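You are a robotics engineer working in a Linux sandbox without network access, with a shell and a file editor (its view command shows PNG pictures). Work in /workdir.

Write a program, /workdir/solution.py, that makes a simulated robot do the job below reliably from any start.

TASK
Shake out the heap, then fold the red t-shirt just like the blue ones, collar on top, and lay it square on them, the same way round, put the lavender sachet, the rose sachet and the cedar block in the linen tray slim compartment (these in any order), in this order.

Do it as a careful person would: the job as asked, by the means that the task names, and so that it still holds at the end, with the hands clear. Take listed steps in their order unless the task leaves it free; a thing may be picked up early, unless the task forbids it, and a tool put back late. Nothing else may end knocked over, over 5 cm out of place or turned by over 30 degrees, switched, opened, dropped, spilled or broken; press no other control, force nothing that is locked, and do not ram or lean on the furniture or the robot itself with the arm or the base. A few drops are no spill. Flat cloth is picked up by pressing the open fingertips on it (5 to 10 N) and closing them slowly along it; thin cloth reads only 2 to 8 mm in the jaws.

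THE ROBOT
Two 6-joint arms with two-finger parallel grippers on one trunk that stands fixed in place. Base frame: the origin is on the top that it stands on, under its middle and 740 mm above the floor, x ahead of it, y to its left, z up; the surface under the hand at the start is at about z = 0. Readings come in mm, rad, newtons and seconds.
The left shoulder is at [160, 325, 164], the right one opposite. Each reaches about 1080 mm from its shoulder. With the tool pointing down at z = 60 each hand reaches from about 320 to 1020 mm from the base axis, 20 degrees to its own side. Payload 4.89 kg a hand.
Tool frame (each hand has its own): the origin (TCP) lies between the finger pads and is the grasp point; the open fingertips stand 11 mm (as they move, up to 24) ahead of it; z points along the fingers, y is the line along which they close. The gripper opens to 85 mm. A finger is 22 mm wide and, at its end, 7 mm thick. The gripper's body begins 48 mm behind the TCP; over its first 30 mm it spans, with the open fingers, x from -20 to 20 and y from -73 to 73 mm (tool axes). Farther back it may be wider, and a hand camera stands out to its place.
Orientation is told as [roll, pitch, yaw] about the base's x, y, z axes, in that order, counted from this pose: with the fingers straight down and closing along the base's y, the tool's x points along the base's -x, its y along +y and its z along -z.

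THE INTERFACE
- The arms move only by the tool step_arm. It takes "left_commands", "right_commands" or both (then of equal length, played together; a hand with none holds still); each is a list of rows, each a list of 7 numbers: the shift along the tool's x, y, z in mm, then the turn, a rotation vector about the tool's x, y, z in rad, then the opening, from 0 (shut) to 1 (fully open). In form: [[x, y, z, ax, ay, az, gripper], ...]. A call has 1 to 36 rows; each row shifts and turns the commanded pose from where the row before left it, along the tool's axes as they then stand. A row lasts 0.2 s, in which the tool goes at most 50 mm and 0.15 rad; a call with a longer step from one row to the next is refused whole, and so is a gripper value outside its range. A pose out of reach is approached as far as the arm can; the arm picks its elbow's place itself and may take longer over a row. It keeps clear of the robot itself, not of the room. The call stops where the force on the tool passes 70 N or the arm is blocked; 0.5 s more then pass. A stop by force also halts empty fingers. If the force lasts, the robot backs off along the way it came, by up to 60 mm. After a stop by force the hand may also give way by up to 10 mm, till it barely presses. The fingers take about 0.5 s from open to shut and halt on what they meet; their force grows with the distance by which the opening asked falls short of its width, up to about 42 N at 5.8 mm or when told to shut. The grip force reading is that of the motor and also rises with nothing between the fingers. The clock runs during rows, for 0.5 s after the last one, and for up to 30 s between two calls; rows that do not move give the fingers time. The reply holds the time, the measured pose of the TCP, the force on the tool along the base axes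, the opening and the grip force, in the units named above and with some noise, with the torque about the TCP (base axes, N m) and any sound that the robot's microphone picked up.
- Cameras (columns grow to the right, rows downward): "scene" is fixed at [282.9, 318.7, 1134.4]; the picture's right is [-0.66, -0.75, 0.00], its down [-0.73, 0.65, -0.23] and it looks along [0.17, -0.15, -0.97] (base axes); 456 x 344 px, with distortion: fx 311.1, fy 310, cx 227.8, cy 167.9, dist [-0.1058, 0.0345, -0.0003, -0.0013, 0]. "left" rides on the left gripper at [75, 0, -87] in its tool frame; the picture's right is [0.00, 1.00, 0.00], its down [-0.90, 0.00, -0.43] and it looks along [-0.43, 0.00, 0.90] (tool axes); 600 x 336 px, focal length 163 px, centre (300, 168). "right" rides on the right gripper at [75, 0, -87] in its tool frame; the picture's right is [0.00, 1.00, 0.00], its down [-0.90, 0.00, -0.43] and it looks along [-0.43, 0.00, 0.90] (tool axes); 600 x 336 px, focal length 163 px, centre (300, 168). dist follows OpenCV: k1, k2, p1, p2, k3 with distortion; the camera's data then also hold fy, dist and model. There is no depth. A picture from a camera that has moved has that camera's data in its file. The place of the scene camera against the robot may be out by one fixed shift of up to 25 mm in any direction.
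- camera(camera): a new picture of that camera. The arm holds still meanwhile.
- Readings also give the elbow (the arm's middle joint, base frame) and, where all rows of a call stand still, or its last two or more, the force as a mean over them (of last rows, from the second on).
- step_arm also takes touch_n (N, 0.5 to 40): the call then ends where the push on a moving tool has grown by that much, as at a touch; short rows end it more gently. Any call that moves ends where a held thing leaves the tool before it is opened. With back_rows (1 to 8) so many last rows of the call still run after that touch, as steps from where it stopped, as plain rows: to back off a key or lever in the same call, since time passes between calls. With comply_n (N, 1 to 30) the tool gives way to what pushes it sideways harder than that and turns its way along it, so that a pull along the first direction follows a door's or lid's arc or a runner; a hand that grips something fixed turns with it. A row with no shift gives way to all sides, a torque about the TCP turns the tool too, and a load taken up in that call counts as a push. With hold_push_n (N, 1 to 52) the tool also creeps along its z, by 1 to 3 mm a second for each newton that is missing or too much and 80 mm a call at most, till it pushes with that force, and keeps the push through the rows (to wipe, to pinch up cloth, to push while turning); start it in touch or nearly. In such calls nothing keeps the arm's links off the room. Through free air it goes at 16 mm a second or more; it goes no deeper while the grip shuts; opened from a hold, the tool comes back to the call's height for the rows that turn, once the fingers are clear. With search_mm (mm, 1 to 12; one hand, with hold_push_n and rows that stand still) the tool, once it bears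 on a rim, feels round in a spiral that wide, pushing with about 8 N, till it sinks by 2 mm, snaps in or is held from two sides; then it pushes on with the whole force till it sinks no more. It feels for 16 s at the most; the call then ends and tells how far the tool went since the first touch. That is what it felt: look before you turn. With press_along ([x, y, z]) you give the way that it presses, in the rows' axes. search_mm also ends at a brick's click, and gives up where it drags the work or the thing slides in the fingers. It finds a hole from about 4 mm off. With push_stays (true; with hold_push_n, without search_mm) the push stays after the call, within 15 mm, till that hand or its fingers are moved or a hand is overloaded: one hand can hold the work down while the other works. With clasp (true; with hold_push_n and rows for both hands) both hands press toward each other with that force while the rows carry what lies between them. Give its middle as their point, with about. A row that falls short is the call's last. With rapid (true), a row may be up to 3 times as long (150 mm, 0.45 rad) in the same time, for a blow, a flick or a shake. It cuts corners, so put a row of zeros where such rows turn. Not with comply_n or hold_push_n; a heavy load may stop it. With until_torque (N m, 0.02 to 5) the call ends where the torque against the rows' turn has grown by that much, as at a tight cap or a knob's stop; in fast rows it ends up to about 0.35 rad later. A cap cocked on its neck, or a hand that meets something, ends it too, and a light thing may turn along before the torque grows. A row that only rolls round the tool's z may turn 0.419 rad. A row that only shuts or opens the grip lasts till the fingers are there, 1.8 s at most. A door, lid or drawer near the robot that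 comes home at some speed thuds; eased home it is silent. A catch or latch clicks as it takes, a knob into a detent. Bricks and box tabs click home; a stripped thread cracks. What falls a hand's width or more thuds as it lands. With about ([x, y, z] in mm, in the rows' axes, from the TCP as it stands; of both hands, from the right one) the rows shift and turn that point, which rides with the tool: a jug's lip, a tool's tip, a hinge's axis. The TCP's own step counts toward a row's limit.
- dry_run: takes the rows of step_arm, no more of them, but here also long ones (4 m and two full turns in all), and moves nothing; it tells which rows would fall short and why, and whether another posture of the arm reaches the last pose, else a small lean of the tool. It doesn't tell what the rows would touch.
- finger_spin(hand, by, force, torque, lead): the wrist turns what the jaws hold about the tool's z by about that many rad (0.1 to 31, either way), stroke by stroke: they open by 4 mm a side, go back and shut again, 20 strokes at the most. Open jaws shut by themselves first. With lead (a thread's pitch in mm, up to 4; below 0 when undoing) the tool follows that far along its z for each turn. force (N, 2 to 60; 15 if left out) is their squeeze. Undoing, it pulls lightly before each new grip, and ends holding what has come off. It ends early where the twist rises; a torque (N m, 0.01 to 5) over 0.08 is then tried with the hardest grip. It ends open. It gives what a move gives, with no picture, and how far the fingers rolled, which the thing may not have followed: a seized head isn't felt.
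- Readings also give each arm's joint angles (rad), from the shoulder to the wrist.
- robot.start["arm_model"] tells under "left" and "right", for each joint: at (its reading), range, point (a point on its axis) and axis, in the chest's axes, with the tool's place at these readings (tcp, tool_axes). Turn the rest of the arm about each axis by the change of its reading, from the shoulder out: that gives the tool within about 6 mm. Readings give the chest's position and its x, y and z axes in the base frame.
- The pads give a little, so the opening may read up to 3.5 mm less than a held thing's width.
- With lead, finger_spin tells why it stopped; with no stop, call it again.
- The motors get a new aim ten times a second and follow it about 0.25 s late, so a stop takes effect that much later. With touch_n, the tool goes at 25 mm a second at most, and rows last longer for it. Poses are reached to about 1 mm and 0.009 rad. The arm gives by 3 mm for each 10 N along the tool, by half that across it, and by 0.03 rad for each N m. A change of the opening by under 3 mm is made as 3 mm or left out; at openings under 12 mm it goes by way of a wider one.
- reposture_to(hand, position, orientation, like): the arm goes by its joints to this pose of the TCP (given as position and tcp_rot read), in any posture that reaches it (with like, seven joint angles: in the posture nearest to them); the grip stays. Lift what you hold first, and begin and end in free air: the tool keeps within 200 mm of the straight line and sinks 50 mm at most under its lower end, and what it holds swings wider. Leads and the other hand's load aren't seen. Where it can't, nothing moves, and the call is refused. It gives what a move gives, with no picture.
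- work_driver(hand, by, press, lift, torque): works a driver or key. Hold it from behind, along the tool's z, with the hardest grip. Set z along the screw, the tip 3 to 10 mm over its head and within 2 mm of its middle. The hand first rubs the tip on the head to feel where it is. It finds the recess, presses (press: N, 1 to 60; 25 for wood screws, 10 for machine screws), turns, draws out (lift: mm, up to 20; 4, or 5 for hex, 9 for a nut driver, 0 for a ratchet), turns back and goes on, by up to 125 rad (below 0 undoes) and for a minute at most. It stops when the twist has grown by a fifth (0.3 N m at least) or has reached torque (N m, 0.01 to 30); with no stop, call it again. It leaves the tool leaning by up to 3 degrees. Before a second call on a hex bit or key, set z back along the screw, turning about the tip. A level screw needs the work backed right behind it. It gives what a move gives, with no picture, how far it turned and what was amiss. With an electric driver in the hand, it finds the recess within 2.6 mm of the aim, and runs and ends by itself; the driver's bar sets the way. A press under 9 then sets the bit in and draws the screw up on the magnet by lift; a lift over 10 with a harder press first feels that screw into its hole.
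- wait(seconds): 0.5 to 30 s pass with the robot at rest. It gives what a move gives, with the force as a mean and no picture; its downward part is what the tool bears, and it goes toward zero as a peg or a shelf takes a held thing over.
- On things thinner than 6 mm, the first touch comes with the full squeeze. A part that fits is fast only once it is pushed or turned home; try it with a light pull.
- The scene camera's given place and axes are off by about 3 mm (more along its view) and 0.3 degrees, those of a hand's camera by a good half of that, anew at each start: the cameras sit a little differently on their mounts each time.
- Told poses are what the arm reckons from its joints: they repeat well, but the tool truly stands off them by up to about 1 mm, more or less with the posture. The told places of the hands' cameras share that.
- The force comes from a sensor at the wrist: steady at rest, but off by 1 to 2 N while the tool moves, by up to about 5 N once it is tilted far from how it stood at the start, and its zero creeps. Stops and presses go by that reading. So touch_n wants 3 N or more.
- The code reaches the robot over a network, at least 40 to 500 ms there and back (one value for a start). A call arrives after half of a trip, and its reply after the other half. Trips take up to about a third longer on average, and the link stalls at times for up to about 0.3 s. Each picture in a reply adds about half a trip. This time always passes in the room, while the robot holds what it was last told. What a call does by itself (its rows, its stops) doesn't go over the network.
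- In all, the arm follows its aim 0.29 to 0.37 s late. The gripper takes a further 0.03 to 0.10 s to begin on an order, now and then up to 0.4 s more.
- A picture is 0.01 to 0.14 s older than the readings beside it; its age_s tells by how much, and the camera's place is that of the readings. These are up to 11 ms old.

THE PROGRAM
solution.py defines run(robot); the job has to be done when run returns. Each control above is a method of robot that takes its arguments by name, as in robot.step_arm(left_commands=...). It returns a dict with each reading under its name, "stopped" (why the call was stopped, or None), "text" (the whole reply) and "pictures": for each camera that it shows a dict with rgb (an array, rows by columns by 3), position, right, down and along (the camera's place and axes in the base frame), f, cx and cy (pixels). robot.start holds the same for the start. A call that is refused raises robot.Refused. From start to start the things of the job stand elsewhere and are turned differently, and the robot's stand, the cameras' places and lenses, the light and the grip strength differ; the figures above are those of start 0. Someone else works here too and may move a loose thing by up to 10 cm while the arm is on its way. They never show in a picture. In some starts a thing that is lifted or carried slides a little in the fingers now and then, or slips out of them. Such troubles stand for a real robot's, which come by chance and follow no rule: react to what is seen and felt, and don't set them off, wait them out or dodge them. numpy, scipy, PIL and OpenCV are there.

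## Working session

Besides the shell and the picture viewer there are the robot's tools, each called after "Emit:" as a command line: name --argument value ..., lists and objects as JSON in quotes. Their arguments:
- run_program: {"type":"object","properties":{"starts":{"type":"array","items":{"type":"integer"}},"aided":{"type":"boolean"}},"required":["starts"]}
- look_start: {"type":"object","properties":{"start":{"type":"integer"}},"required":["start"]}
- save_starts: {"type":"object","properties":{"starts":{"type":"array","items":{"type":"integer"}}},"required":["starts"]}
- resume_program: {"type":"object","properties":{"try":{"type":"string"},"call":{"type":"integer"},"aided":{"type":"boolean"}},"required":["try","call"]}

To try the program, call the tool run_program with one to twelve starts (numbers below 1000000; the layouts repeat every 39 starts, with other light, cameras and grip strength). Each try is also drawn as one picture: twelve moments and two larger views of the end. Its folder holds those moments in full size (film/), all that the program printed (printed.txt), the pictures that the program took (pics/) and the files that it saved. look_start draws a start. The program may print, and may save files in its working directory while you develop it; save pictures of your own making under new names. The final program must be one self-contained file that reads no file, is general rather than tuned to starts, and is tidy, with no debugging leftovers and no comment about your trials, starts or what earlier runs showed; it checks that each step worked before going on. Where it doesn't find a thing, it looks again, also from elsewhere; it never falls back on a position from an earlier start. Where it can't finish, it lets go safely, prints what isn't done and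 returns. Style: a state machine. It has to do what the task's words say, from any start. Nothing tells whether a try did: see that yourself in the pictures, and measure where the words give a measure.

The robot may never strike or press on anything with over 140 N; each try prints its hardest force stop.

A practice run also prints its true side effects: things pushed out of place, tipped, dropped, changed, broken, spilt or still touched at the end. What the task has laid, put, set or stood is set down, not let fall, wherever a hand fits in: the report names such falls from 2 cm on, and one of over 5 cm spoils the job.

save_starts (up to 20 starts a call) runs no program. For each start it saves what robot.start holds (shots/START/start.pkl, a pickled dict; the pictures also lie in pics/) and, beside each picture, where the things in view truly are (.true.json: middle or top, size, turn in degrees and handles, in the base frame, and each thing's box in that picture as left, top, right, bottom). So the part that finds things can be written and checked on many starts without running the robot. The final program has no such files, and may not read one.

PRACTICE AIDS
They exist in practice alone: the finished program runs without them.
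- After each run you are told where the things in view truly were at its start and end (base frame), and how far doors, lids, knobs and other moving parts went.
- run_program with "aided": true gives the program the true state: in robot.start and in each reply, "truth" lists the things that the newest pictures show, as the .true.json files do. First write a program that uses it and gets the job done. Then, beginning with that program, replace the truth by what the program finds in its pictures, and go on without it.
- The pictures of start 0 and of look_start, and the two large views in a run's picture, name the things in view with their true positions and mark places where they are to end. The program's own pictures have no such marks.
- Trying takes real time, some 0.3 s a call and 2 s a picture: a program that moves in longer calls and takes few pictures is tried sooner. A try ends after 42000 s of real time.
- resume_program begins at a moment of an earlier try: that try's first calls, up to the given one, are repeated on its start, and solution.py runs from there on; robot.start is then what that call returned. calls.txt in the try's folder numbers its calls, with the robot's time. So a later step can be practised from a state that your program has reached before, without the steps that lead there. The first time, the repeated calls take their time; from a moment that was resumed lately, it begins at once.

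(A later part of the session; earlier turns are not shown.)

View /workdir/dev/v.png

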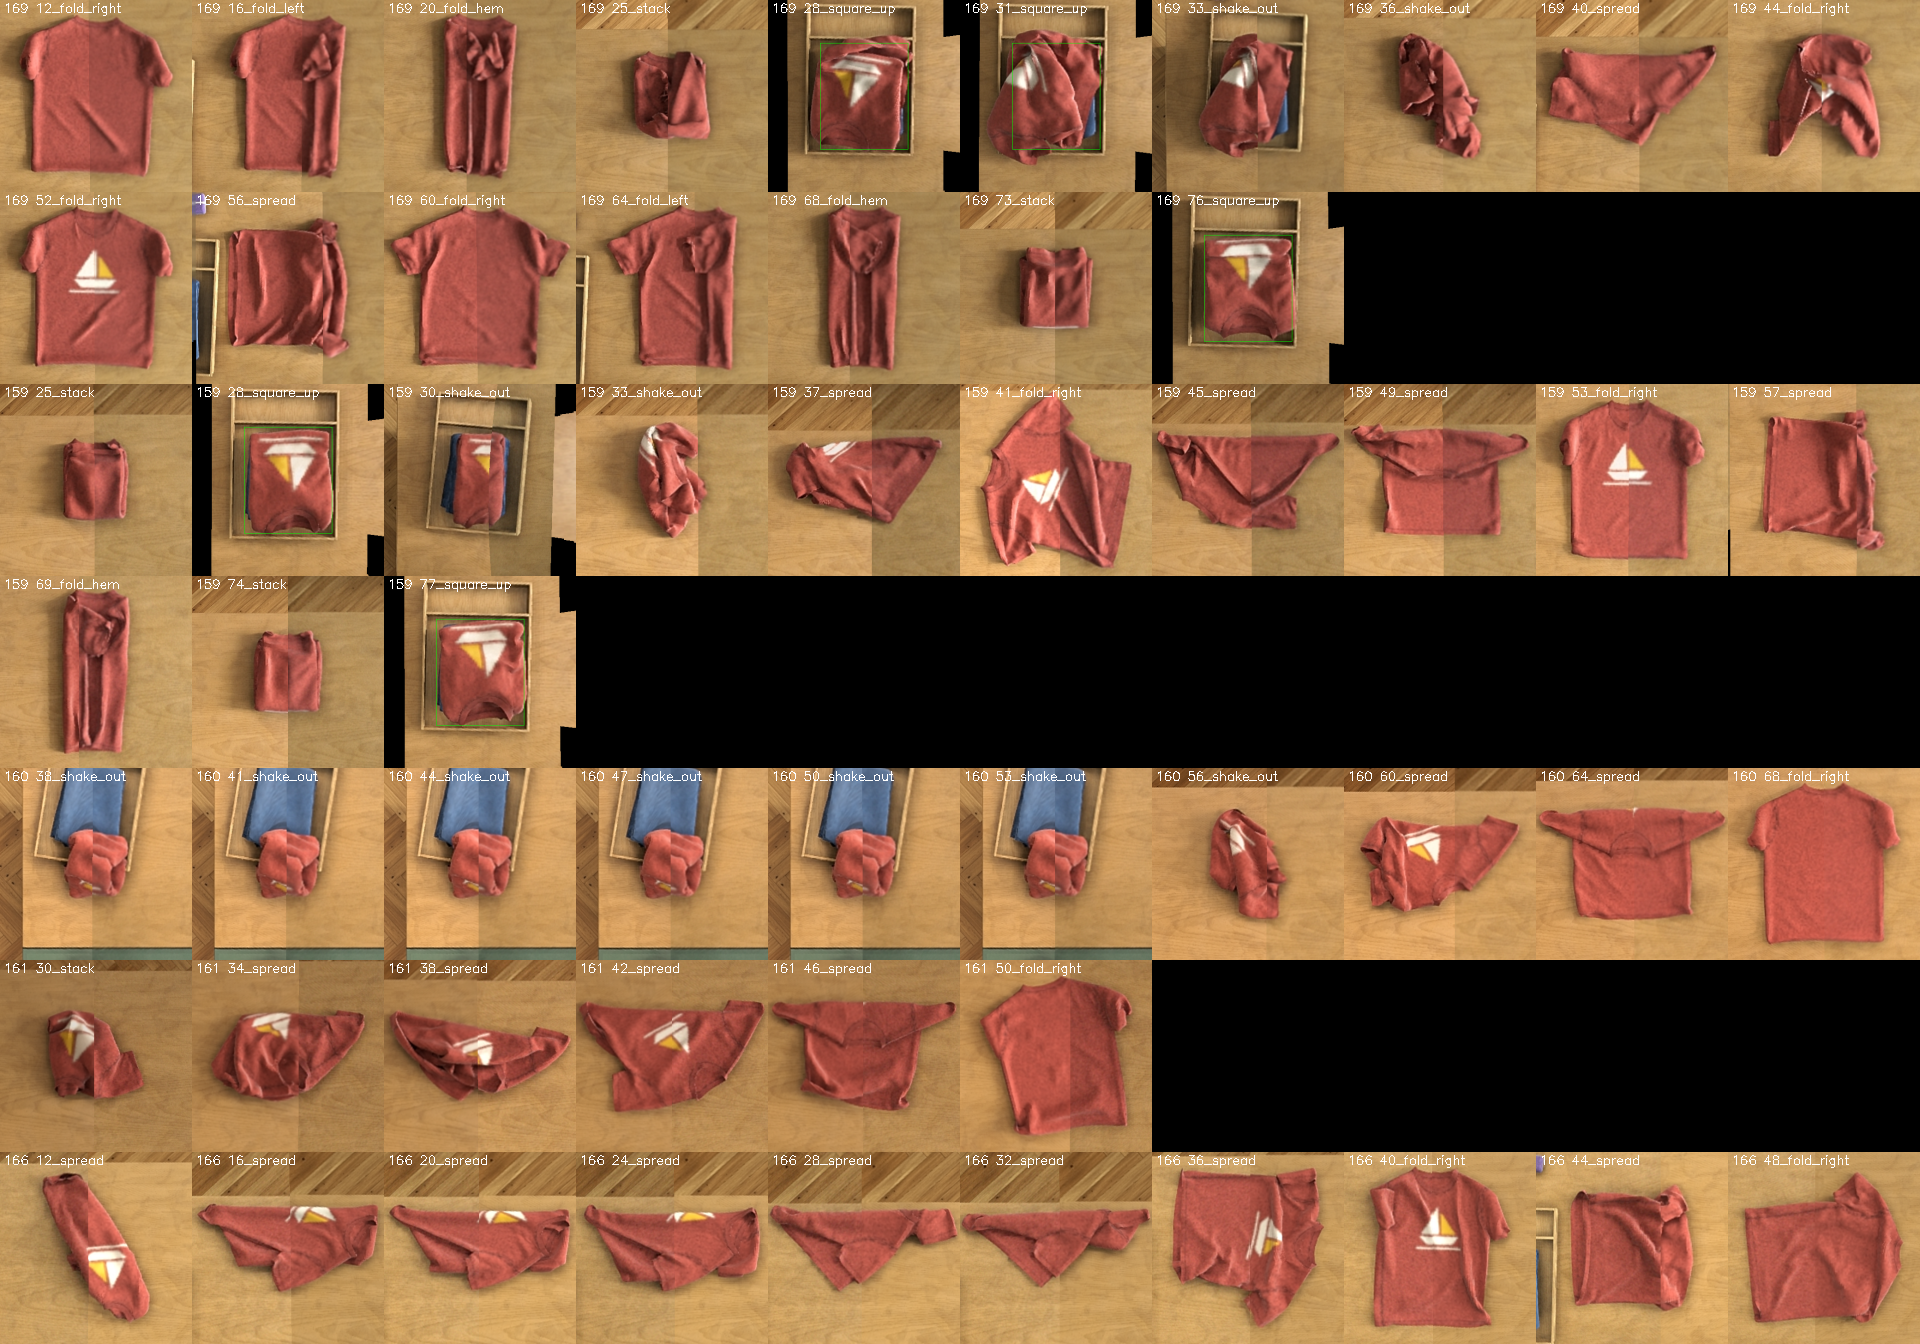

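```bash
cd /workdir/dev/src; wc -l *.py; cat a_base.py
```

```text
  372 a_base.py
  183 b_see.py
  127 c_shirt.py
  496 d_job.py
    4 x_hook.py
    0 x_none.py
   48 x_r3.py
   30 x_r4.py
   10 x_r5.py
   19 x_r6.py
   31 x_r7.py
   11 x_stow.py
    8 x_weak.py
   85 z_dev.py
 1424 total
"""Shake out a t-shirt, fold it, stack it on the folded ones and stow the scented things.

Lengths are in mm and angles in rad, in the robot's base frame unless a Frame is named.
"""
from collections import Counter, namedtuple
from enum import Enum
from itertools import combinations

import cv2
import numpy as np
from scipy.spatial.transform import Rotation

# The robot.
LEFT, RIGHT = HANDS = ("left", "right")
SIDE = {LEFT: 1, RIGHT: -1}
SHOULDER_AXIS = {LEFT: np.array([60.0, 420.0, 164.0]), RIGHT: np.array([60.0, -420.0, 164.0])}
ARM_LENGTH, ARM_OFFSET, WRIST_LINK, TOOL_LENGTH = 817.0, 134.0, 100.0, 242.0
BODY_RADIUS = 280.0             # a low wrist has to stay this far from its shoulder's axis
FINGERS_DOWN = np.diag([-1.0, 1.0, -1.0])
OPEN = 85.0
GRIPPER_IN_PICTURE = np.array([
    (217, 183), (251, 183), (251, 222), (243, 266), (357, 266), (351, 218), (351, 183),
    (384, 183), (418, 234), (474, 234), (578, 336), (27, 336), (131, 234), (186, 234)])

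# The things.
SHIRT_WIDTH, SHIRT_LENGTH, COLLAR_WIDTH = 318.0, 420.0, 102.0
PILE_HEIGHT = 48.0
PILE_FRINGE = np.array([9.0, 3.0, 3.0, 3.0])    # its rounded edges reach this far past its outline
TRAY_LENGTH, TRAY_WIDTH, RIM_HEIGHT, TRAY_FLOOR = 360.0, 260.0, 22.0, 6.0
SLOT_LENGTH, SLOT_WIDTH, WALL = 240.0, 66.0, 8.0
PILE_TO_SLOT = 171.0
Kind = namedtuple("Kind", "length width tint berth")
SMALL_THINGS = {    # tint: magenta and warmth against the table; berth: place along the slot
    "lavender sachet": Kind(54.0, 44.0, (0.18, -0.27), -71.0),
    "rose sachet": Kind(54.0, 44.0, (0.12, -0.09), 71.0),
    "cedar block": Kind(48.0, 30.0, (0.10, 0.04), 0.0),
}
THING_HEIGHT = 20.0
GRIP_ROOM, GRIP_HEIGHT, CARRY_RISE = 9.0, 4.0, 34.0

# Handling the cloth.
Pinch = namedtuple("Pinch", "opening inset push lean")  # inset: from the edge to the TCP
TIP_PINCH = Pinch(30.0, 9.0, 7.0, 0.0)
EDGE_PINCH = Pinch(34.0, 13.0, 7.0, 0.0)
PACKET_PINCH = Pinch(48.0, 19.0, 9.0, 0.15)             # the lean lowers the outer finger
HOVER = 100.0
STROKE = 45.0                   # the opened fingers stroke this far to flatten the pinched pleat
LANE_START, LANE_HALF_WIDTH = 360.0, 280.0
HANG = ((0, 476, 0),)           # courses: place along the lane, height and lean of the fingertips
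SHAKE = tuple((swing, 476, 0) for swing in (0, 60, -40, 60, -40))
LAY_AWAY = ((-40, 466, 0), (365, 46, 0), (400, 8, 0))
LAY_TOWARD = ((455, 450, 1.0), (455, 430, 1.0), (35, 40, 0.2), (0, 8, 0))
LAY_ACROSS = ((-30, 410, 0), (0, 250, 0), (170, 46, 0), (205, 8, 0))
FOLD_WIDTH, FOLD_LENGTH = 178.0, 210.0
FOLD_ALLOWANCE = 14.0           # a pinch draws the cloth outward and a crease takes some up
FOLD_SPRING = 22.0              # a fold pinched on the table springs out this far when let go
PILE_FOLD_SPRING = 9.0          # and one pinched on the pile
FOLD_FLARE = {1: 0.04, -1: 0.02}    # the left and the right crease draw in toward the hem
SLEEVE_BIAS = 0.4               # how much a sleeve is taken toward the shoulder
MOST_OVERHANG, MOST_SHORTFALL, MOST_SKEW = 15.0, 25.0, np.radians(6)    # against the pile
MOST_COLLAR_OFFSET = 20.0


# ---------------------------------------------------------------- geometry

def heading(angle):
    return np.array([np.cos(angle), np.sin(angle)])


def bearing(vector):
    return float(np.arctan2(vector[1], vector[0]))


def distance(a, b):
    return float(np.linalg.norm(np.subtract(a, b)))


def nearest_turn(angle, near, period=np.pi):
    """The angle, changed by whole periods, that lies nearest to another."""
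    return (angle - near + period / 2) % period - period / 2 + near


class Frame:
    """A place and a heading on the table: u runs along the heading, v to its left."""

    def __init__(self, origin, angle=0.0):
        self.origin, self.angle = np.array(origin[:2], float), float(angle)
        self.along, self.across = heading(angle), heading(angle + np.pi / 2)

    def world(self, u, v):
        return self.origin + np.multiply.outer(u, self.along) + np.multiply.outer(v, self.across)

    def local(self, points):
        offset = np.asarray(points, float) - self.origin
        return offset @ self.along, offset @ self.across

    def moved(self, u=0.0, v=0.0, turn=0.0):
        return Frame(self.world(u, v), self.angle + turn)


class Outline:
    """The edge of a garment, measured in a frame."""

    def __init__(self, points, frame):
        self.points, self.frame = points, frame
        self.u, self.v = frame.local(points)
        self.length = self.u.max() - self.u.min()

    def sides(self, u):
        """The right and the left edge at u."""
        return self._extent(self.v, np.abs(self.u - u))

    def reach(self, side, stations):
        """How far the left (1) or the right (-1) edge is from the middle at these stations."""
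        return np.array([(side * self.sides(u)).max() for u in stations])

    def ends(self, v):
        """The near and the far edge at v."""
        return self._extent(self.u, np.abs(self.v - v))

    @staticmethod
    def _extent(values, gaps):
        band = values[gaps <= gaps.min() + 3]
        return np.array([band.min(), band.max()])

    def moved(self, u=0.0, v=0.0, turn=0.0):
        return Outline(self.points, self.frame.moved(u, v, turn))

    def aligned(self, stations, left_share=0.5):
        """The outline in a frame laid along its middle line (or one side) at these stations."""
        line = [self.sides(u) @ (1 - left_share, left_share) for u in stations]
        slope, offset = np.polyfit(stations, line, 1)
        return self.moved(0, offset, np.arctan(slope))

    def squared(self):
        """The outline of a folded garment in a frame at its middle, along its middle line."""
        stations = np.linspace(self.u.min() + 45, self.u.max() - 45, 12)
        straight = self.aligned(stations)
        return straight.moved(straight.u.min() + straight.length / 2)

    def width(self):
        stations = np.linspace(self.u.min() + 45, self.u.max() - 45, 12)
        return float(np.percentile([np.ptp(self.sides(u)) for u in stations], 80))

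    def tip(self, side):
        """The (u, v) of the farthest point to one side of the middle: a point of the collar."""
        band = np.abs(self.v - side * COLLAR_WIDTH / 2) < 34
        if not band.any():
            return np.zeros(2)
        farthest = band & (self.u > self.u[band].max() - 3)
        return np.array([self.u[band].max(), self.v[farthest].mean()])

    def collar(self):
        return (self.tip(1) + self.tip(-1)) / 2


# ---------------------------------------------------------------- the arms

Pose = namedtuple("Pose", "position rotation opening")


def finger_reach(opening):
    """How far the fingertips stand ahead of the TCP."""
    return float(np.interp(opening, [0, 34, 60, OPEN], [24, 23, 19, 11]))


def reach_to_spare(hand, pose):
    """By how much the arm could stretch beyond this pose."""
    tool = pose.rotation[:, 2]
    wrist = pose.position - TOOL_LENGTH * tool - SHOULDER_AXIS[hand]
    plane = bearing(wrist) + SIDE[hand] * np.arcsin(min(1, ARM_OFFSET / np.hypot(*wrist[:2])))
    link = np.cross(tool, np.append(heading(plane + np.pi / 2), 0))
    forearm = wrist - WRIST_LINK * link / np.linalg.norm(link)
    return ARM_LENGTH - np.hypot(forearm[:2] @ heading(plane), forearm[2])


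def leaning(place, height, yaw, opening, lean=0.0, toward=0.0):
    """The pose with the fingertips at a place, the fingers leaning toward a bearing."""
    tilt = Rotation.from_rotvec(lean * np.append(heading(toward - np.pi / 2), 0))
    rotation = (tilt * Rotation.from_euler("z", yaw)).as_matrix() @ FINGERS_DOWN
    tip = np.array([place[0], place[1], height])
    return Pose(tip - finger_reach(opening) * rotation[:, 2], rotation, opening)


def aimed(hand, place, height, yaw, opening, lean=0.0, toward=0.0):
    """The pose with the fingertips at a place: leaning as given, else as little as reach allows."""
    if lean:
        return leaning(place, height, yaw, opening, lean, toward)
    outward = bearing(np.subtract(place, SHOULDER_AXIS[hand][:2]))
    for lean in np.arange(0, 1.0, 0.04):
        pose = leaning(place, height, yaw, opening, lean, outward)
        if reach_to_spare(hand, pose) > 8:
            break
    return pose


def lean_clear_of_body(places):
    """The lean, and its bearing, that keeps the wrists over these places off the shoulders."""
    inward = min(((SHOULDER_AXIS[hand][:2] - place[:2]) for hand, place in places.items()),
                 key=np.linalg.norm)
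    lack = BODY_RADIUS - np.linalg.norm(inward)
    return np.arcsin(np.clip(lack / (TOOL_LENGTH + 23), 0, 0.55)), bearing(inward)


def turn_between(start, end):
    """The rotation vector from one orientation to another, by the way that the wrist can turn."""
    turn = Rotation.from_matrix(start.T @ end).as_rotvec()
    halfway = start @ Rotation.from_rotvec(turn / 2).as_matrix()
    angle = np.linalg.norm(turn)
    return turn * (1 - 2 * np.pi / angle) if angle > 1.5 and halfway[0, 0] > 0.7 else turn


def shifted(pose, by, opening=None):
    return Pose(pose.position + by, pose.rotation, pose.opening if opening is None else opening)


def raised(poses, rise):
    return {hand: shifted(pose, [0, 0, rise]) for hand, pose in poses.items()}


def carried(pose, source, target):
    """The pose that brings what the hand holds from one frame on the table to another."""
    turn = Rotation.from_euler("z", target.angle - source.angle).as_matrix()
    place = target.world(*source.local(pose.position[:2]))
    return Pose(np.append(place, pose.position[2]), turn @ pose.rotation, pose.opening)


class Arms:
    """Moves the hands through poses and keeps the latest readings."""

    def __init__(self, robot):
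        self.robot, self.reading = robot, robot.start
        self.opening = {hand: min(OPEN, self.width(hand)) for hand in HANDS}

    def pose(self, hand):
        turn = Rotation.from_euler("xyz", self.reading[hand + "_tcp_rot"]).as_matrix()
        position = np.array(self.reading[hand + "_position"], float)
        return Pose(position, turn @ FINGERS_DOWN, self.opening[hand])

    def tip(self, hand):
        pose = self.pose(hand)
        return pose.position + finger_reach(self.width(hand)) * pose.rotation[:, 2]

    def yaw(self, hand):
        return bearing(self.pose(hand).rotation[:, 1]) - np.pi / 2

    def width(self, hand):
        return float(self.reading[hand + "_grip_width"])

    def pinching(self):
        return [hand for hand in HANDS if self.opening[hand] == 0]

    def holds_cloth(self):
        return self.pinching() and all(1 < self.width(hand) < 25 for hand in self.pinching())

    def holds_anything(self, hand):
        return self.width(hand) > 1 and self.reading[hand + "_grasp_force"] > 1.5

    def picture(self, hand):
        return self.robot.camera(camera=hand)["pictures"][hand]

    def play(self, rows, **options):
        """Run one call's rows. False if it was refused or stopped."""
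        try:
            self.reading = self.robot.step_arm(
                **{hand + "_commands": rows[hand] for hand in rows}, **options)
        except self.robot.Refused:
            return False
        for hand in rows:
            self.opening[hand] = rows[hand][-1][6] * OPEN
        return not self.reading["stopped"]

    def move(self, *waypoints, step=45.0, **options):
        """Go through waypoints, each a dict of poses by hand. True if the hands got there."""
        hands = [hand for hand in HANDS if any(hand in waypoint for waypoint in waypoints)]
        current = {hand: self.pose(hand) for hand in hands}
        path = []
        for waypoint in waypoints:
            target = {**current, **waypoint}
            path += self._between(current, target, step)
            current = target
        for first in range(0, len(path), 36):
            part = path[first:first + 36]
            rows = {hand: self._rows([self.pose(hand)] + [poses[hand] for poses in part])
                    for hand in hands}
            if not self.play(rows, **options):
                return False
            if any(distance(self.pose(hand).position, part[-1][hand].position) > 12
                   for hand in hands):
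                return False
        return True

    @staticmethod
    def _between(start, end, step):
        turns = {hand: turn_between(start[hand].rotation, end[hand].rotation) for hand in start}
        count = int(np.ceil(max(
            max(distance(start[hand].position, end[hand].position) / step,
                np.linalg.norm(turns[hand]) / 0.135, 1) for hand in start)))
        return [{hand: Pose(a.position + share * (end[hand].position - a.position),
                            a.rotation @ Rotation.from_rotvec(share * turns[hand]).as_matrix(),
                            a.opening + share * (end[hand].opening - a.opening))
                 for hand, a in start.items()}
                for share in np.arange(1, count + 1) / count]

    @staticmethod
    def _rows(poses):
        return [[*(a.rotation.T @ (b.position - a.position)).tolist(),
                 *Rotation.from_matrix(a.rotation.T @ b.rotation).as_rotvec().tolist(),
                 float(np.clip(b.opening / OPEN, 0, 1))] for a, b in zip(poses, poses[1:])]

    def travel(self, target):
        """Take both hands to poses, round a corner where one has to pass behind the other."""
        start = {hand: self.pose(hand) for hand in HANDS}

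        def gap(poses):
            return poses[LEFT].position - poses[RIGHT].position

        staggered = [poses for poses in (start, target)
                     if gap(poses)[0] < -220 and gap(poses)[1] < 200]
        if len(staggered) != 1:
            return self.move(target)
        abreast = target if staggered[0] is start else start
        corner = {hand: shifted(pose, [0, abreast[hand].position[1] - pose.position[1], 0])
                  for hand, pose in staggered[0].items()}
        return self.move(corner, target)

    def pinch(self, poses, push):
        """Press the fingertips on the cloth at these poses and close them along it."""
        if not self.move(raised(poses, 9)):
            return False
        shares = [1, 1, 1, 0.75, 0.5, 0.25, 0]
        self.play({hand: [[0] * 6 + [share * pose.opening / OPEN] for share in shares]
                   for hand, pose in poses.items()}, hold_push_n=push)
        return self.holds_cloth()

    def tighten(self):
        """Ease and shut again those fingers that have halted on the cloth with hardly any force."""
        for _ in range(2):
            weak = [hand for hand in self.pinching() if self.reading[hand + "_grasp_force"] < 10]
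            if weak:
                self.play({hand: [[0] * 6 + [0.03], [0] * 7] for hand in weak})

    def abreast(self, frame, course, span=None):
        """Waypoints along a frame with the hands side by side, their grips turned with them."""
        line = (self.tip(LEFT) - self.tip(RIGHT))[:2]
        turn = frame.angle + np.pi / 2 - bearing(line)
        span = span or np.linalg.norm(line)
        return [{hand: aimed(hand, frame.world(u, side * span / 2), height, self.yaw(hand) + turn,
                             self.opening[hand], lean, frame.angle)
                 for hand, side in SIDE.items()} for u, height, lean in course]

    def displaced(self, by, opening):
        """The poses of the pinching hands with the fingertips moved by so much."""
        tips = {hand: self.tip(hand) + by for hand in self.pinching()}
        return {hand: aimed(hand, tip[:2], tip[2], self.yaw(hand), opening, *lean_clear_of_body(tips))
                for hand, tip in tips.items()}

    def stroke_off(self, stroke):
        """Open low over the cloth, stroke along it and rise."""
        self.move(*[self.displaced(np.append(share * stroke, rise), 38.0)
                    for share, rise in ((0, 3), (0, 5), (0.5, 5), (1, 6), (1, 45))],
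                  *self._shedding(stroke))

    def lift_off(self):
        """Open just enough to leave the cloth where it is, and rise."""
        self.move(*[self.displaced([0, 0, rise], opening)
                    for rise, opening in ((0, 14.0), (10, 20.0), (45, 30.0))],
                  *self._shedding((0, 0)))

    def _shedding(self, offset):
        """Waypoints that fling the fingers open, so that no cloth stays hanging on one."""
        return [self.displaced(np.append(offset, rise), OPEN) for rise in (60, 90)]
```

```bash
cd /workdir/dev/src; cat d_job.py
```

```text
# ---------------------------------------------------------------- the job

class Step(Enum):
    SURVEY = "find the red shirt and the pile"
    SHAKE_OUT = "shake out the heap"
    TURN_FACE_DOWN = "turn the shirt face down"
    SPREAD = "spread the shirt"
    FOLD_RIGHT = "fold in the right side"
    FOLD_LEFT = "fold in the left side"
    FOLD_HEM = "fold up the hem"
    STACK = "lay the shirt on the pile"
    SQUARE_UP = "square the shirt with the pile"
    STOW = "put the sachets and the block in the slim compartment"
    DONE = "done"


class Setback(Exception):
    """Something did not work out; the job goes on at the step named, else at the same one."""

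    def __init__(self, trouble, step=None):
        super().__init__(trouble)
        self.step = step


def require(condition, trouble, step=None):
    if not condition:
        raise Setback(trouble, step)


class Job:
    """One method for each step. Each checks what the step before left and names the next."""

    def __init__(self, robot):
        self.arms = Arms(robot)
        self.pile = None            # the outline of the blue shirts
        self.slot = None            # the frame of the slim compartment
        self.lane = None            # the frame of the clear strip of table where the shirt is folded
        self.shirt_place = None
        self.shirt_pictures = None  # kept until the shirt is touched
        self.things_left = list(SMALL_THINGS)
        self.count = Counter()      # how often each step was tried and each remedy used
        self.is_square = False      # whether the shirt was seen to lie neatly on the pile

    # Looking.

    def survey(self):
        pictures = []
        for x, y in ((480, 300), (360, 200), (600, 420), (560, 20), (400, -150)):
            self.arms.travel({LEFT: aimed(LEFT, (x, y), 439, 0, OPEN),
                              RIGHT: aimed(RIGHT, (x - 70, y - 400), 439, 0, OPEN)})
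            pictures += [self.arms.picture(hand) for hand in HANDS]
            view = PlanView(pictures, Frame((600, 100)), (520, 800), PILE_HEIGHT - 10, pixel=3.0)
            self.pile, contour = find_pile(view) or self.pile, view.red_shirt()
            if self.pile and contour is not None:
                self.shirt_place, self.shirt_pictures = view.points(contour).mean(axis=0), None
                tray_side = self.pile.frame.world(np.array([-150, 215]), -TRAY_WIDTH / 2)
                self.lane = Frame((LANE_START, min(-140, tray_side[:, 1].min() - LANE_HALF_WIDTH)))
                return Step.SHAKE_OUT
        raise Setback("the red shirt or the pile is not in sight")

    def look_at_shirt(self, thickness=6.0, height=340.0):
        """The red shirt as it lies now."""
        for rise in (0, 40, 80):
            if not self.shirt_pictures:
                x, y = np.clip(self.shirt_place[0], 340, 620), self.shirt_place[1]
                self.arms.travel({hand: aimed(hand, (x, y + 110 * side), height + rise,
                                              -side * np.pi / 2, OPEN)
                                  for hand, side in SIDE.items()})
                self.shirt_pictures = [self.arms.picture(hand) for hand in HANDS]
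            view = PlanView(self.shirt_pictures, Frame(self.shirt_place), (450, 450),
                            self.ground(self.shirt_place) + thickness)
            contour = view.red_shirt()
            if contour is not None:
                self.shirt_place = view.points(contour).mean(axis=0)
                if view.is_whole(contour):
                    return Shirt(view.points(contour), view.print_area(contour))
            self.shirt_pictures = None
        raise Setback("the red shirt is not in sight", Step.SURVEY)

    def picture_of_pile(self, rise=0.0):
        frame = self.pile.frame
        place = frame.world(0, -40)
        self.arms.move({LEFT: aimed(LEFT, place, 290 + rise, frame.angle - np.pi / 2, OPEN),
                        RIGHT: aimed(RIGHT, (500, min(-250, place[1] - 420)), 290, np.pi / 2, OPEN)})
        return self.arms.picture(LEFT)

    def look_at_pile(self):
        for rise in (0, 80):
            view = PlanView([self.picture_of_pile(rise)], self.pile.frame, (260, 240),
                            PILE_HEIGHT - 10, pixel=1.5)
            pile = find_pile(view)
            if pile:
                self.pile = pile
                return
        raise Setback("the pile is not in sight", Step.SURVEY)

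    def lies_as_seen(self, hand, place, points, surface):
        """Whether the cloth under a hovering hand still has the outline that was seen."""
        view = PlanView([self.arms.picture(hand)], Frame(place), (40, 40), surface + 6)
        differs = view.seen & (view.red != view.inside(view.contour(points)))
        return differs.sum() < 0.35 * view.seen.sum()

    def tray(self):
        slot = self.slot or self.pile.frame.moved(PILE_TO_SLOT)
        return Thing(slot.moved(SLOT_WIDTH / 2 + WALL - TRAY_LENGTH / 2), TRAY_LENGTH, TRAY_WIDTH)

    def ground(self, place):
        """The height to expect under cloth at a place."""
        return PILE_HEIGHT if clearance(place, self.tray()) < 0 else 0.0

    # Handling the cloth.

    def take(self, points, grips, pinch, yaw=0.0, splay=0.0, thickness=0.0):
        """Pinch the shirt, seen with this outline, at frames on its edge that head inward.

        The hands keep near a yaw, their cameras splayed apart. After a miss they take more.
        """
        deeper = 6 * (self.count["misses"] % 3)
        places = {hand: grip.world(pinch.inset + deeper, 0) for hand, grip in grips.items()}
        lean, toward = lean_clear_of_body(places)

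        def pose(hand, rise):
            ground, inward = self.ground(places[hand]), grips[hand].angle
            across = toward if lean else inward - np.pi / 2
            tilt = (lean, toward) if lean or ground else (pinch.lean, inward)
            return aimed(hand, places[hand], ground + thickness + rise,
                         nearest_turn(across, yaw - SIDE[hand] * splay), pinch.opening + deeper, *tilt)

        self.shirt_pictures = None
        require(self.arms.travel({hand: pose(hand, HOVER) if hand in grips
                                  else shifted(self.arms.pose(hand), [0, 200 * side, 0])
                                  for hand, side in SIDE.items()}),
                "the hands did not get above the shirt")
        require(all(self.lies_as_seen(hand, place, points, self.ground(place) + thickness)
                    for hand, place in places.items()), "the shirt has been moved")
        caught = self.arms.pinch({hand: pose(hand, 0) for hand in grips}, pinch.push)
        self.count["misses"] = 0 if caught else self.count["misses"] + 1
        require(caught, "the pinch did not catch the cloth")

    def take_end(self, outline, end, spacing, pinch, thickness):
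        """Pinch the near (0) or the far (1) end of an outline with the hands side by side."""
        offsets = {hand: side * spacing / 2 * np.sign(outline.frame.along[0])
                   for hand, side in SIDE.items()}
        self.take(outline.points, {hand: outline.frame.moved(outline.ends(v)[end], v, end * np.pi)
                                   for hand, v in offsets.items()},
                  pinch, splay=np.pi / 2, thickness=thickness)

    def carry(self, *waypoints, **options):
        arrived = self.arms.move(*waypoints, **options)
        require(self.arms.holds_cloth(), "the shirt slipped out of the fingers")
        require(arrived, "the hands were stopped on their way")

    def lift_and_shake(self, points, left, right, pinch, stretch, turn=0.0):
        """Take the shirt at two grips, hang it over the lane, draw it taut and shake it."""
        turn += nearest_turn(np.pi / 2 - bearing(left.origin - right.origin), 0, 2 * np.pi)
        self.take(points, {LEFT: left, RIGHT: right}, pinch, yaw=-turn / 2, splay=0.25)
        self.arms.tighten()
        self.shirt_place = self.lane.world(210, 0)
        self.carry(self.arms.displaced([0, 0, 130], 0), *self.arms.abreast(self.lane, HANG))
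        widest = min(distance(left.origin, right.origin) + stretch, 2 * LANE_HALF_WIDTH)
        self.arms.move(*self.arms.abreast(self.lane, HANG, widest), touch_n=3)
        require(self.arms.holds_cloth(), "the shirt slipped out of the fingers")
        span = distance(self.arms.tip(LEFT), self.arms.tip(RIGHT)) - 15
        self.carry(*self.arms.abreast(self.lane, SHAKE, span), step=145, rapid=True)

    def drag_off_tray(self, points, rank):
        """Pinch the shirt with one hand, beside the tray or on the pile, and trail it into the lane."""
        u, v = np.mgrid[-400:400:12, -400:400:12].reshape(2, -1)
        grid, polygon = self.pile.frame.world(u, v), points.astype(np.float32)
        is_safe = (clearance(grid, self.tray()) > 45) | (np.abs(u) < 75) & (np.abs(v) < 55)
        places = [place for place in grid[is_safe]
                  if cv2.pointPolygonTest(polygon, tuple(place), True) > 15]
        require(places, "the shirt lies where it cannot be gripped")
        places.sort(key=lambda place: -clearance(place, self.tray()))
        place = places[12 * rank % len(places)]
        self.take(points, {LEFT: Frame(place, bearing(points.mean(axis=0) - place))}, EDGE_PINCH)
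        self.arms.tighten()
        self.trail_down(1, 300)
        self.free_hands()

    def lift_by_hem(self, turn=0.0):
        hem = open_hem(self.look_at_shirt())
        require(hem, "the hem does not lie open", Step.SHAKE_OUT)
        right, left = (hem.frame.moved(hem.ends(v)[0] + 2, v) for v in hem.sides(20) + (24, -24))
        if hem.frame.along[0] < -0.5:
            left, right = right, left
        self.lift_and_shake(hem.points, left, right, EDGE_PINCH, 40, turn)

    def lay(self, frame, course):
        self.carry(*self.arms.abreast(frame, course))
        self.arms.stroke_off(STROKE * np.sign(course[-1][0] - course[0][0]) * frame.along)

    def turn_over(self, axis, rest):
        """Swing the pinched edge over a line, the u axis of a frame, and let go at a height."""
        starts = {hand: axis.local(self.arms.tip(hand)[:2]) for hand in self.arms.pinching()}
        radius = max((v for _, v in starts.values()), key=abs)
        arc = [{hand: aimed(hand, axis.world(u, v * np.cos(angle)),
                            6 + 0.8 * abs(v) * np.sin(angle) + (rest - 6) * angle / np.pi,
                            self.arms.yaw(hand), 0)
                for hand, (u, v) in starts.items()}
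               for angle in np.linspace(0, np.pi, int(6 + abs(radius) / 22))[1:]]
        require(self.arms.move(*arc) or self.arms.move(*arc[len(arc) // 2:]),
                "the hands were stopped on their way")
        self.arms.stroke_off(-np.sign(radius) * STROKE * axis.across)

    def fold_side(self, outline, side):
        """Fold one side in, held at the hem and at the sleeve."""
        hem = outline.frame.moved(38, side * outline.reach(side, [38])[0], -side * np.pi / 2)
        self.take(outline.points, {LEFT: hem, RIGHT: side_grip(outline, side, SLEEVE_BIAS)}, EDGE_PINCH)
        crease = outline.frame.moved(180, side * (FOLD_WIDTH / 2 + FOLD_ALLOWANCE), side * FOLD_FLARE[side])
        self.turn_over(crease, rest=14)

    def tuck_in(self, outline, side):
        """Fold in what sticks out past a side fold. False if that is not called for."""
        grip, excess = stray_part(outline, side)
        if excess < 13 or self.count["tucks"] >= 4:
            return False
        self.count["tucks"] += 1
        pinch = EDGE_PINCH if excess > 35 else TIP_PINCH
        self.take(outline.points, {LEFT if side > 0 else RIGHT: grip}, pinch)
        self.turn_over(grip.moved(max(excess - FOLD_ALLOWANCE, 30), turn=np.pi / 2), rest=16)
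        return True

    def lay_on_pile(self, packet, spring):
        """Lift the packet, heading from collar to fold, by the fold and lay it on face up."""
        self.take_end(packet, 1, 130, PACKET_PINCH, thickness=12)
        hanging = packet.length - PACKET_PINCH.inset
        rise = PILE_HEIGHT + hanging + 32 - self.arms.tip(LEFT)[2]
        self.carry(self.arms.displaced(np.append(-0.7 * hanging * packet.frame.along, rise), 0))
        frame = self.pile.frame.moved(packet.length / 2 - PACKET_PINCH.inset - spring)
        course = ((-hanging, hanging + 32), (-hanging, hanging + 30), (-hanging, hanging + 2),
                  (-15, 33), (0, 13))
        poses = [{hand: aimed(hand, frame.world(u, side * 65), PILE_HEIGHT + height,
                              frame.angle - side * np.pi / 2, 0) for hand, side in SIDE.items()}
                 for u, height in course]
        self.carry(poses[0])
        self.shirt_place = self.pile.frame.origin
        self.carry(*poses[1:], step=30)
        self.arms.lift_off()

    # The steps with the shirt.

    def shake_out(self):
        points = self.look_at_shirt(height=320).points
        is_clear = clearance(points, self.tray()) > 30
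        is_on_tray = is_clear.mean() < 0.7
        rank = self.count["lifts in vain"] // 3
        self.count["lifts in vain"] += 1
        if is_on_tray:
            self.drag_off_tray(points, rank)
        else:
            left, right = corners_to_shake(points, points[is_clear], rank)
            self.lift_and_shake(points, left, right, TIP_PINCH, 2 * LANE_HALF_WIDTH)
            self.lay(self.lane, LAY_AWAY)
        self.count["lifts in vain"] = 0
        return Step.SHAKE_OUT if is_on_tray else Step.SPREAD

    def turn_face_down(self):
        self.lift_by_hem(np.pi / 2)
        self.lay(self.lane.moved(150, turn=np.pi / 2), LAY_ACROSS)
        return Step.SPREAD

    def spread(self):
        self.lift_by_hem()
        self.lay(self.lane, LAY_TOWARD)
        self.count["spreads"] += 1
        return Step.FOLD_RIGHT

    def fold_right(self):
        shirt = self.look_at_shirt()
        outline = flat_shirt(shirt)
        require(outline, "the shirt does not lie flat",
                Step.SPREAD if self.count["spreads"] % 2 else Step.SHAKE_OUT)
        require(shirt.print_area < 600, "the shirt lies face up", Step.TURN_FACE_DOWN)
        self.fold_side(outline, -1)
        return Step.FOLD_LEFT

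    def fold_left(self):
        outline = half_folded(self.look_at_shirt())
        require(outline, "the right side is not folded in", Step.FOLD_RIGHT)
        if self.tuck_in(outline, -1):
            return Step.FOLD_LEFT
        self.fold_side(outline, 1)
        return Step.FOLD_HEM

    def fold_hem(self):
        strip = folded_strip(self.look_at_shirt(thickness=8))
        require(strip, "the sides are not folded in", Step.FOLD_LEFT)
        if self.tuck_in(strip, 1) or self.tuck_in(strip, -1):
            return Step.FOLD_HEM
        strip = strip.aligned(BODY)
        self.take_end(strip, 0, 128, EDGE_PINCH, thickness=5)
        line = strip.collar()[0] - FOLD_LENGTH - FOLD_ALLOWANCE - 4
        self.turn_over(strip.frame.moved(line, turn=np.pi / 2), rest=28)
        self.shirt_place = strip.frame.world(line + FOLD_LENGTH / 2, 0)
        return Step.STACK

    def stack(self):
        self.look_at_pile()
        packet = folded_packet(self.look_at_shirt(thickness=12, height=240).points, np.pi, 28)
        require(packet, "the shirt is not folded to size", Step.FOLD_HEM)
        self.lay_on_pile(packet, FOLD_SPRING)
        return Step.SQUARE_UP

    def square_up(self):
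        view = PlanView([self.picture_of_pile(20)], self.pile.frame, (300, 260), PILE_HEIGHT + 12)
        contour = view.red_shirt()
        require(contour is not None, "the red shirt is not on the pile", Step.SURVEY)
        packet = folded_packet(view.points(contour), self.pile.frame.angle, 50)
        require(packet, "the red shirt has come unfolded", Step.SHAKE_OUT)
        edges = overhang(packet, self.pile)
        excess = max(edges.max() - MOST_OVERHANG, -edges.min() - MOST_SHORTFALL)
        offset = np.abs(edges[::2] - edges[1::2]).max() / 2
        is_askew = abs(nearest_turn(packet.frame.angle - self.pile.frame.angle, 0)) > MOST_SKEW
        if (is_askew or excess > -1 and offset > 5) and self.count["fresh lays"] < 2:
            self.count["fresh lays"] += 1
            self.lay_on_pile(packet, PILE_FOLD_SPRING)
            return Step.SQUARE_UP
        excess = max(excess, abs(collar_offset(Outline(packet.points, self.pile.frame))) - MOST_COLLAR_OFFSET)
        require(excess < 5 or self.count[Step.STACK] > 2, "the fold is not neat", Step.SHAKE_OUT)
        self.is_square = excess <= 0 and not is_askew
        return Step.STOW

    # The sachets and the block.

    def look_at_slot(self):
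        """Find the slim compartment. Gives the things that show in and near it."""
        guess = self.slot or self.pile.frame.moved(PILE_TO_SLOT)
        for back, height in ((0, 240), (40, 300), (-40, 300)):
            self.arms.move({LEFT: aimed(LEFT, guess.world(-back, 0), height, guess.angle, OPEN)})
            picture = self.arms.picture(LEFT)
            slot = find_slot(picture, guess)
            if slot:
                self.slot = slot
                return find_small_things(picture, slot.world(100, 0))
        raise Setback("the slim compartment is not in sight")

    def look_for_things(self):
        """Where the things are, by name, looked for from more places while one is missing."""
        things = self.look_at_slot()
        for u, v in ((130, 0), (130, 160), (130, -160), (230, 0), (-160, 0)):
            if len(things) == len(SMALL_THINGS):
                break
            place = self.slot.world(u, v)
            self.arms.move({LEFT: aimed(LEFT, place, 230, self.slot.angle, OPEN)})
            things = {**find_small_things(self.arms.picture(LEFT), place), **things}
        return things

    def is_stowed(self, thing):
        u, v = self.slot.local(corners(thing))
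        return np.abs(u).max() < SLOT_WIDTH / 2 + 7 and np.abs(v).max() < SLOT_LENGTH / 2 + 7

    def berth(self, name, things):
        """The free place in the compartment that is nearest to the thing's own, as a frame."""
        taken = [self.slot.local(thing.frame.origin)[1]
                 for thing in things.values() if self.is_stowed(thing)]

        def merit(v):
            room = min([66.0] + [abs(v - other) for other in taken])
            return room - 0.01 * abs(v - SMALL_THINGS[name].berth)

        return self.slot.moved(v=max(range(-78, 79), key=merit))

    def plan_grip(self, name, things):
        """The frame (fingers closing along v) and the breadth of the grip with most room."""
        thing = things[name]
        obstacles = [self.tray()] + [other for key, other in things.items() if key != name]
        grips = []
        for turn, breadth, preference in ((np.pi / 2, thing.length, 3), (0, thing.width, 0)):
            frame = Frame(thing.frame.origin, nearest_turn(thing.frame.angle + turn, self.slot.angle))
            fingers = np.array([frame.world(u, side * (breadth / 2 + GRIP_ROOM + v))
                                for u in (-12, -4, 4, 12) for v in (0, 8, 16) for side in (1, -1)])
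            room = min(clearance(fingers, obstacle).min() for obstacle in obstacles)
            merit = min(room, 5) + preference - 4 * self.count[name, breadth]
            grips.append((merit, frame, breadth))
        return max(grips, key=lambda grip: grip[0])[1:]

    def pick(self, name, things):
        """Grip a thing once it is seen to lie under the hand. Gives the grip's frame and breadth."""
        frame, breadth = self.plan_grip(name, things)
        require(self.arms.move({LEFT: aimed(LEFT, frame.origin, 70, frame.angle, OPEN)}),
                f"the hand did not get above the {name}")
        seen = find_small_things(self.arms.picture(LEFT), frame.origin)
        require(name in seen and distance(seen[name].frame.origin, frame.origin) < 25,
                f"the {name} is not where it was")
        frame, breadth = self.plan_grip(name, {**things, **seen})
        pose = aimed(LEFT, frame.origin, GRIP_HEIGHT, frame.angle, breadth)
        require(self.arms.move({LEFT: shifted(pose, [0, 0, 26], breadth + 2 * GRIP_ROOM)}),
                f"the {name} is out of reach")
        if not self.arms.move({LEFT: shifted(pose, 0, breadth + 2 * GRIP_ROOM)}, touch_n=6):
            self.count[name, breadth] += 1
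            raise Setback("a finger came down on something")
        self.arms.move({LEFT: shifted(pose, 0, breadth - 12)})
        require(self.holds_thing(breadth), f"the fingers missed the {name}")
        return frame, breadth

    def holds_thing(self, breadth):
        return abs(self.arms.width(LEFT) - breadth) < 7

    def lower_into(self, grip, frame, berth, breadth):
        """Carry the held thing to its berth and lower it. True once it stands on the floor there."""
        over = shifted(grip, [0, 0, CARRY_RISE])
        for u, v in ((0, 0), (6, 0), (-6, 0), (0, 6), (0, -6), (12, 0), (-12, 0)):
            goal = carried(grip, frame, berth.moved(u, v))
            arrived = self.arms.move({LEFT: over}, {LEFT: shifted(goal, [0, 0, CARRY_RISE])})
            require(self.holds_thing(breadth), "the thing slipped out of the fingers")
            require(arrived, "the hand was stopped on its way")
            over = self.arms.pose(LEFT)
            self.arms.move({LEFT: shifted(goal, [0, 0, TRAY_FLOOR - 4])}, touch_n=4)
            if self.arms.pose(LEFT).position[2] < goal.position[2] + TRAY_FLOOR + 8:
                return True
        self.arms.move({LEFT: over}, {LEFT: shifted(grip, [0, 0, CARRY_RISE])})
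        return False

    def stow(self):
        things = self.look_for_things()
        self.things_left = [name for name in SMALL_THINGS
                            if name not in things or not self.is_stowed(things[name])]
        if not self.things_left:
            return Step.DONE
        in_sight = [name for name in self.things_left if name in things]
        require(in_sight, f"the {self.things_left[0]} is not in sight")
        name = min(in_sight, key=lambda name: distance(things[name].frame.origin, self.slot.origin))
        frame, breadth = self.pick(name, things)
        require(self.lower_into(self.arms.pose(LEFT), frame, self.berth(name, things), breadth),
                f"the {name} does not go into the compartment")
        opened = shifted(self.arms.pose(LEFT), 0, self.arms.width(LEFT) + 8)
        self.arms.move({LEFT: opened})
        self.arms.move({LEFT: shifted(opened, [0, 0, 50])})
        return Step.STOW

    # Setbacks.

    def trail_down(self, side, rise):
        """Lay the hanging shirt in the lane, aslant toward the side of the hand that has it."""
        span = min(220, distance(self.arms.tip(LEFT), self.arms.tip(RIGHT)))
        frame = self.lane.moved(50, -90 * side, 0.5 * side).moved(v=-side * span / 2)
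        self.shirt_place = self.lane.world(210, 0)
        self.arms.move(self.arms.displaced([0, 0, rise], 0), *self.arms.abreast(frame, LAY_AWAY, span))

    def free_hands(self):
        """Lay down whatever is held, let go of it and raise the hands."""
        holding = [hand for hand in HANDS if self.arms.holds_anything(hand)]
        lowest = min((self.arms.tip(hand)[2] for hand in holding), default=0)
        if lowest > 120 and len(self.arms.pinching()) == 2:
            self.trail_down(np.mean([SIDE[hand] for hand in holding]), max(0, 400 - lowest))
        elif lowest > 15:
            poses = {hand: self.arms.pose(hand) for hand in holding}
            self.arms.move(raised(poses, 6 - lowest), touch_n=4)
        poses = {hand: shifted(self.arms.pose(hand), 0, min(OPEN, max(38, self.arms.width(hand) + 9)))
                 for hand in HANDS}
        self.arms.move(poses)
        poses = {hand: shifted(pose, [0, 0, max(0, 130 - self.arms.tip(hand)[2])])
                 for hand, pose in poses.items()}
        self.arms.move(poses, {hand: shifted(pose, 0, OPEN) for hand, pose in poses.items()})

    def parts_left(self, step):
        """The parts of the job that are not done if it ends at this step."""
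        ahead = list(Step)[list(Step).index(step):]
        parts = [("shake out the heap", Step.SHAKE_OUT in ahead),
                 ("fold the red shirt", Step.FOLD_HEM in ahead),
                 ("lay the red shirt square on the blue ones", not self.is_square)]
        return ([part for part, is_left in parts if is_left]
                + [f"put the {name} in the slim compartment" for name in self.things_left])


def corners(thing):
    return thing.frame.world(np.array([1, 1, -1, -1]) * thing.length / 2,
                             np.array([1, -1, 1, -1]) * thing.width / 2)


def clearance(points, thing):
    """The distances of points from a thing's sides, below zero inside it."""
    u, v = thing.frame.local(points)
    return np.maximum(np.abs(u) - thing.length / 2, np.abs(v) - thing.width / 2)


MOST_TRIES = 16                 # of any one step


def run(robot):
    job = Job(robot)
    step = Step.SURVEY
    while step is not Step.DONE and job.count[step] < MOST_TRIES:
        job.count[step] += 1
        try:
            step = getattr(job, step.name.lower())()
        except Setback as setback:
            print(f"Setback ({step.value}): {setback}.")
            job.free_hands()
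            step = setback.step or step
    job.free_hands()
    for part in job.parts_left(step):
        print(f"Not done: {part}.")
```

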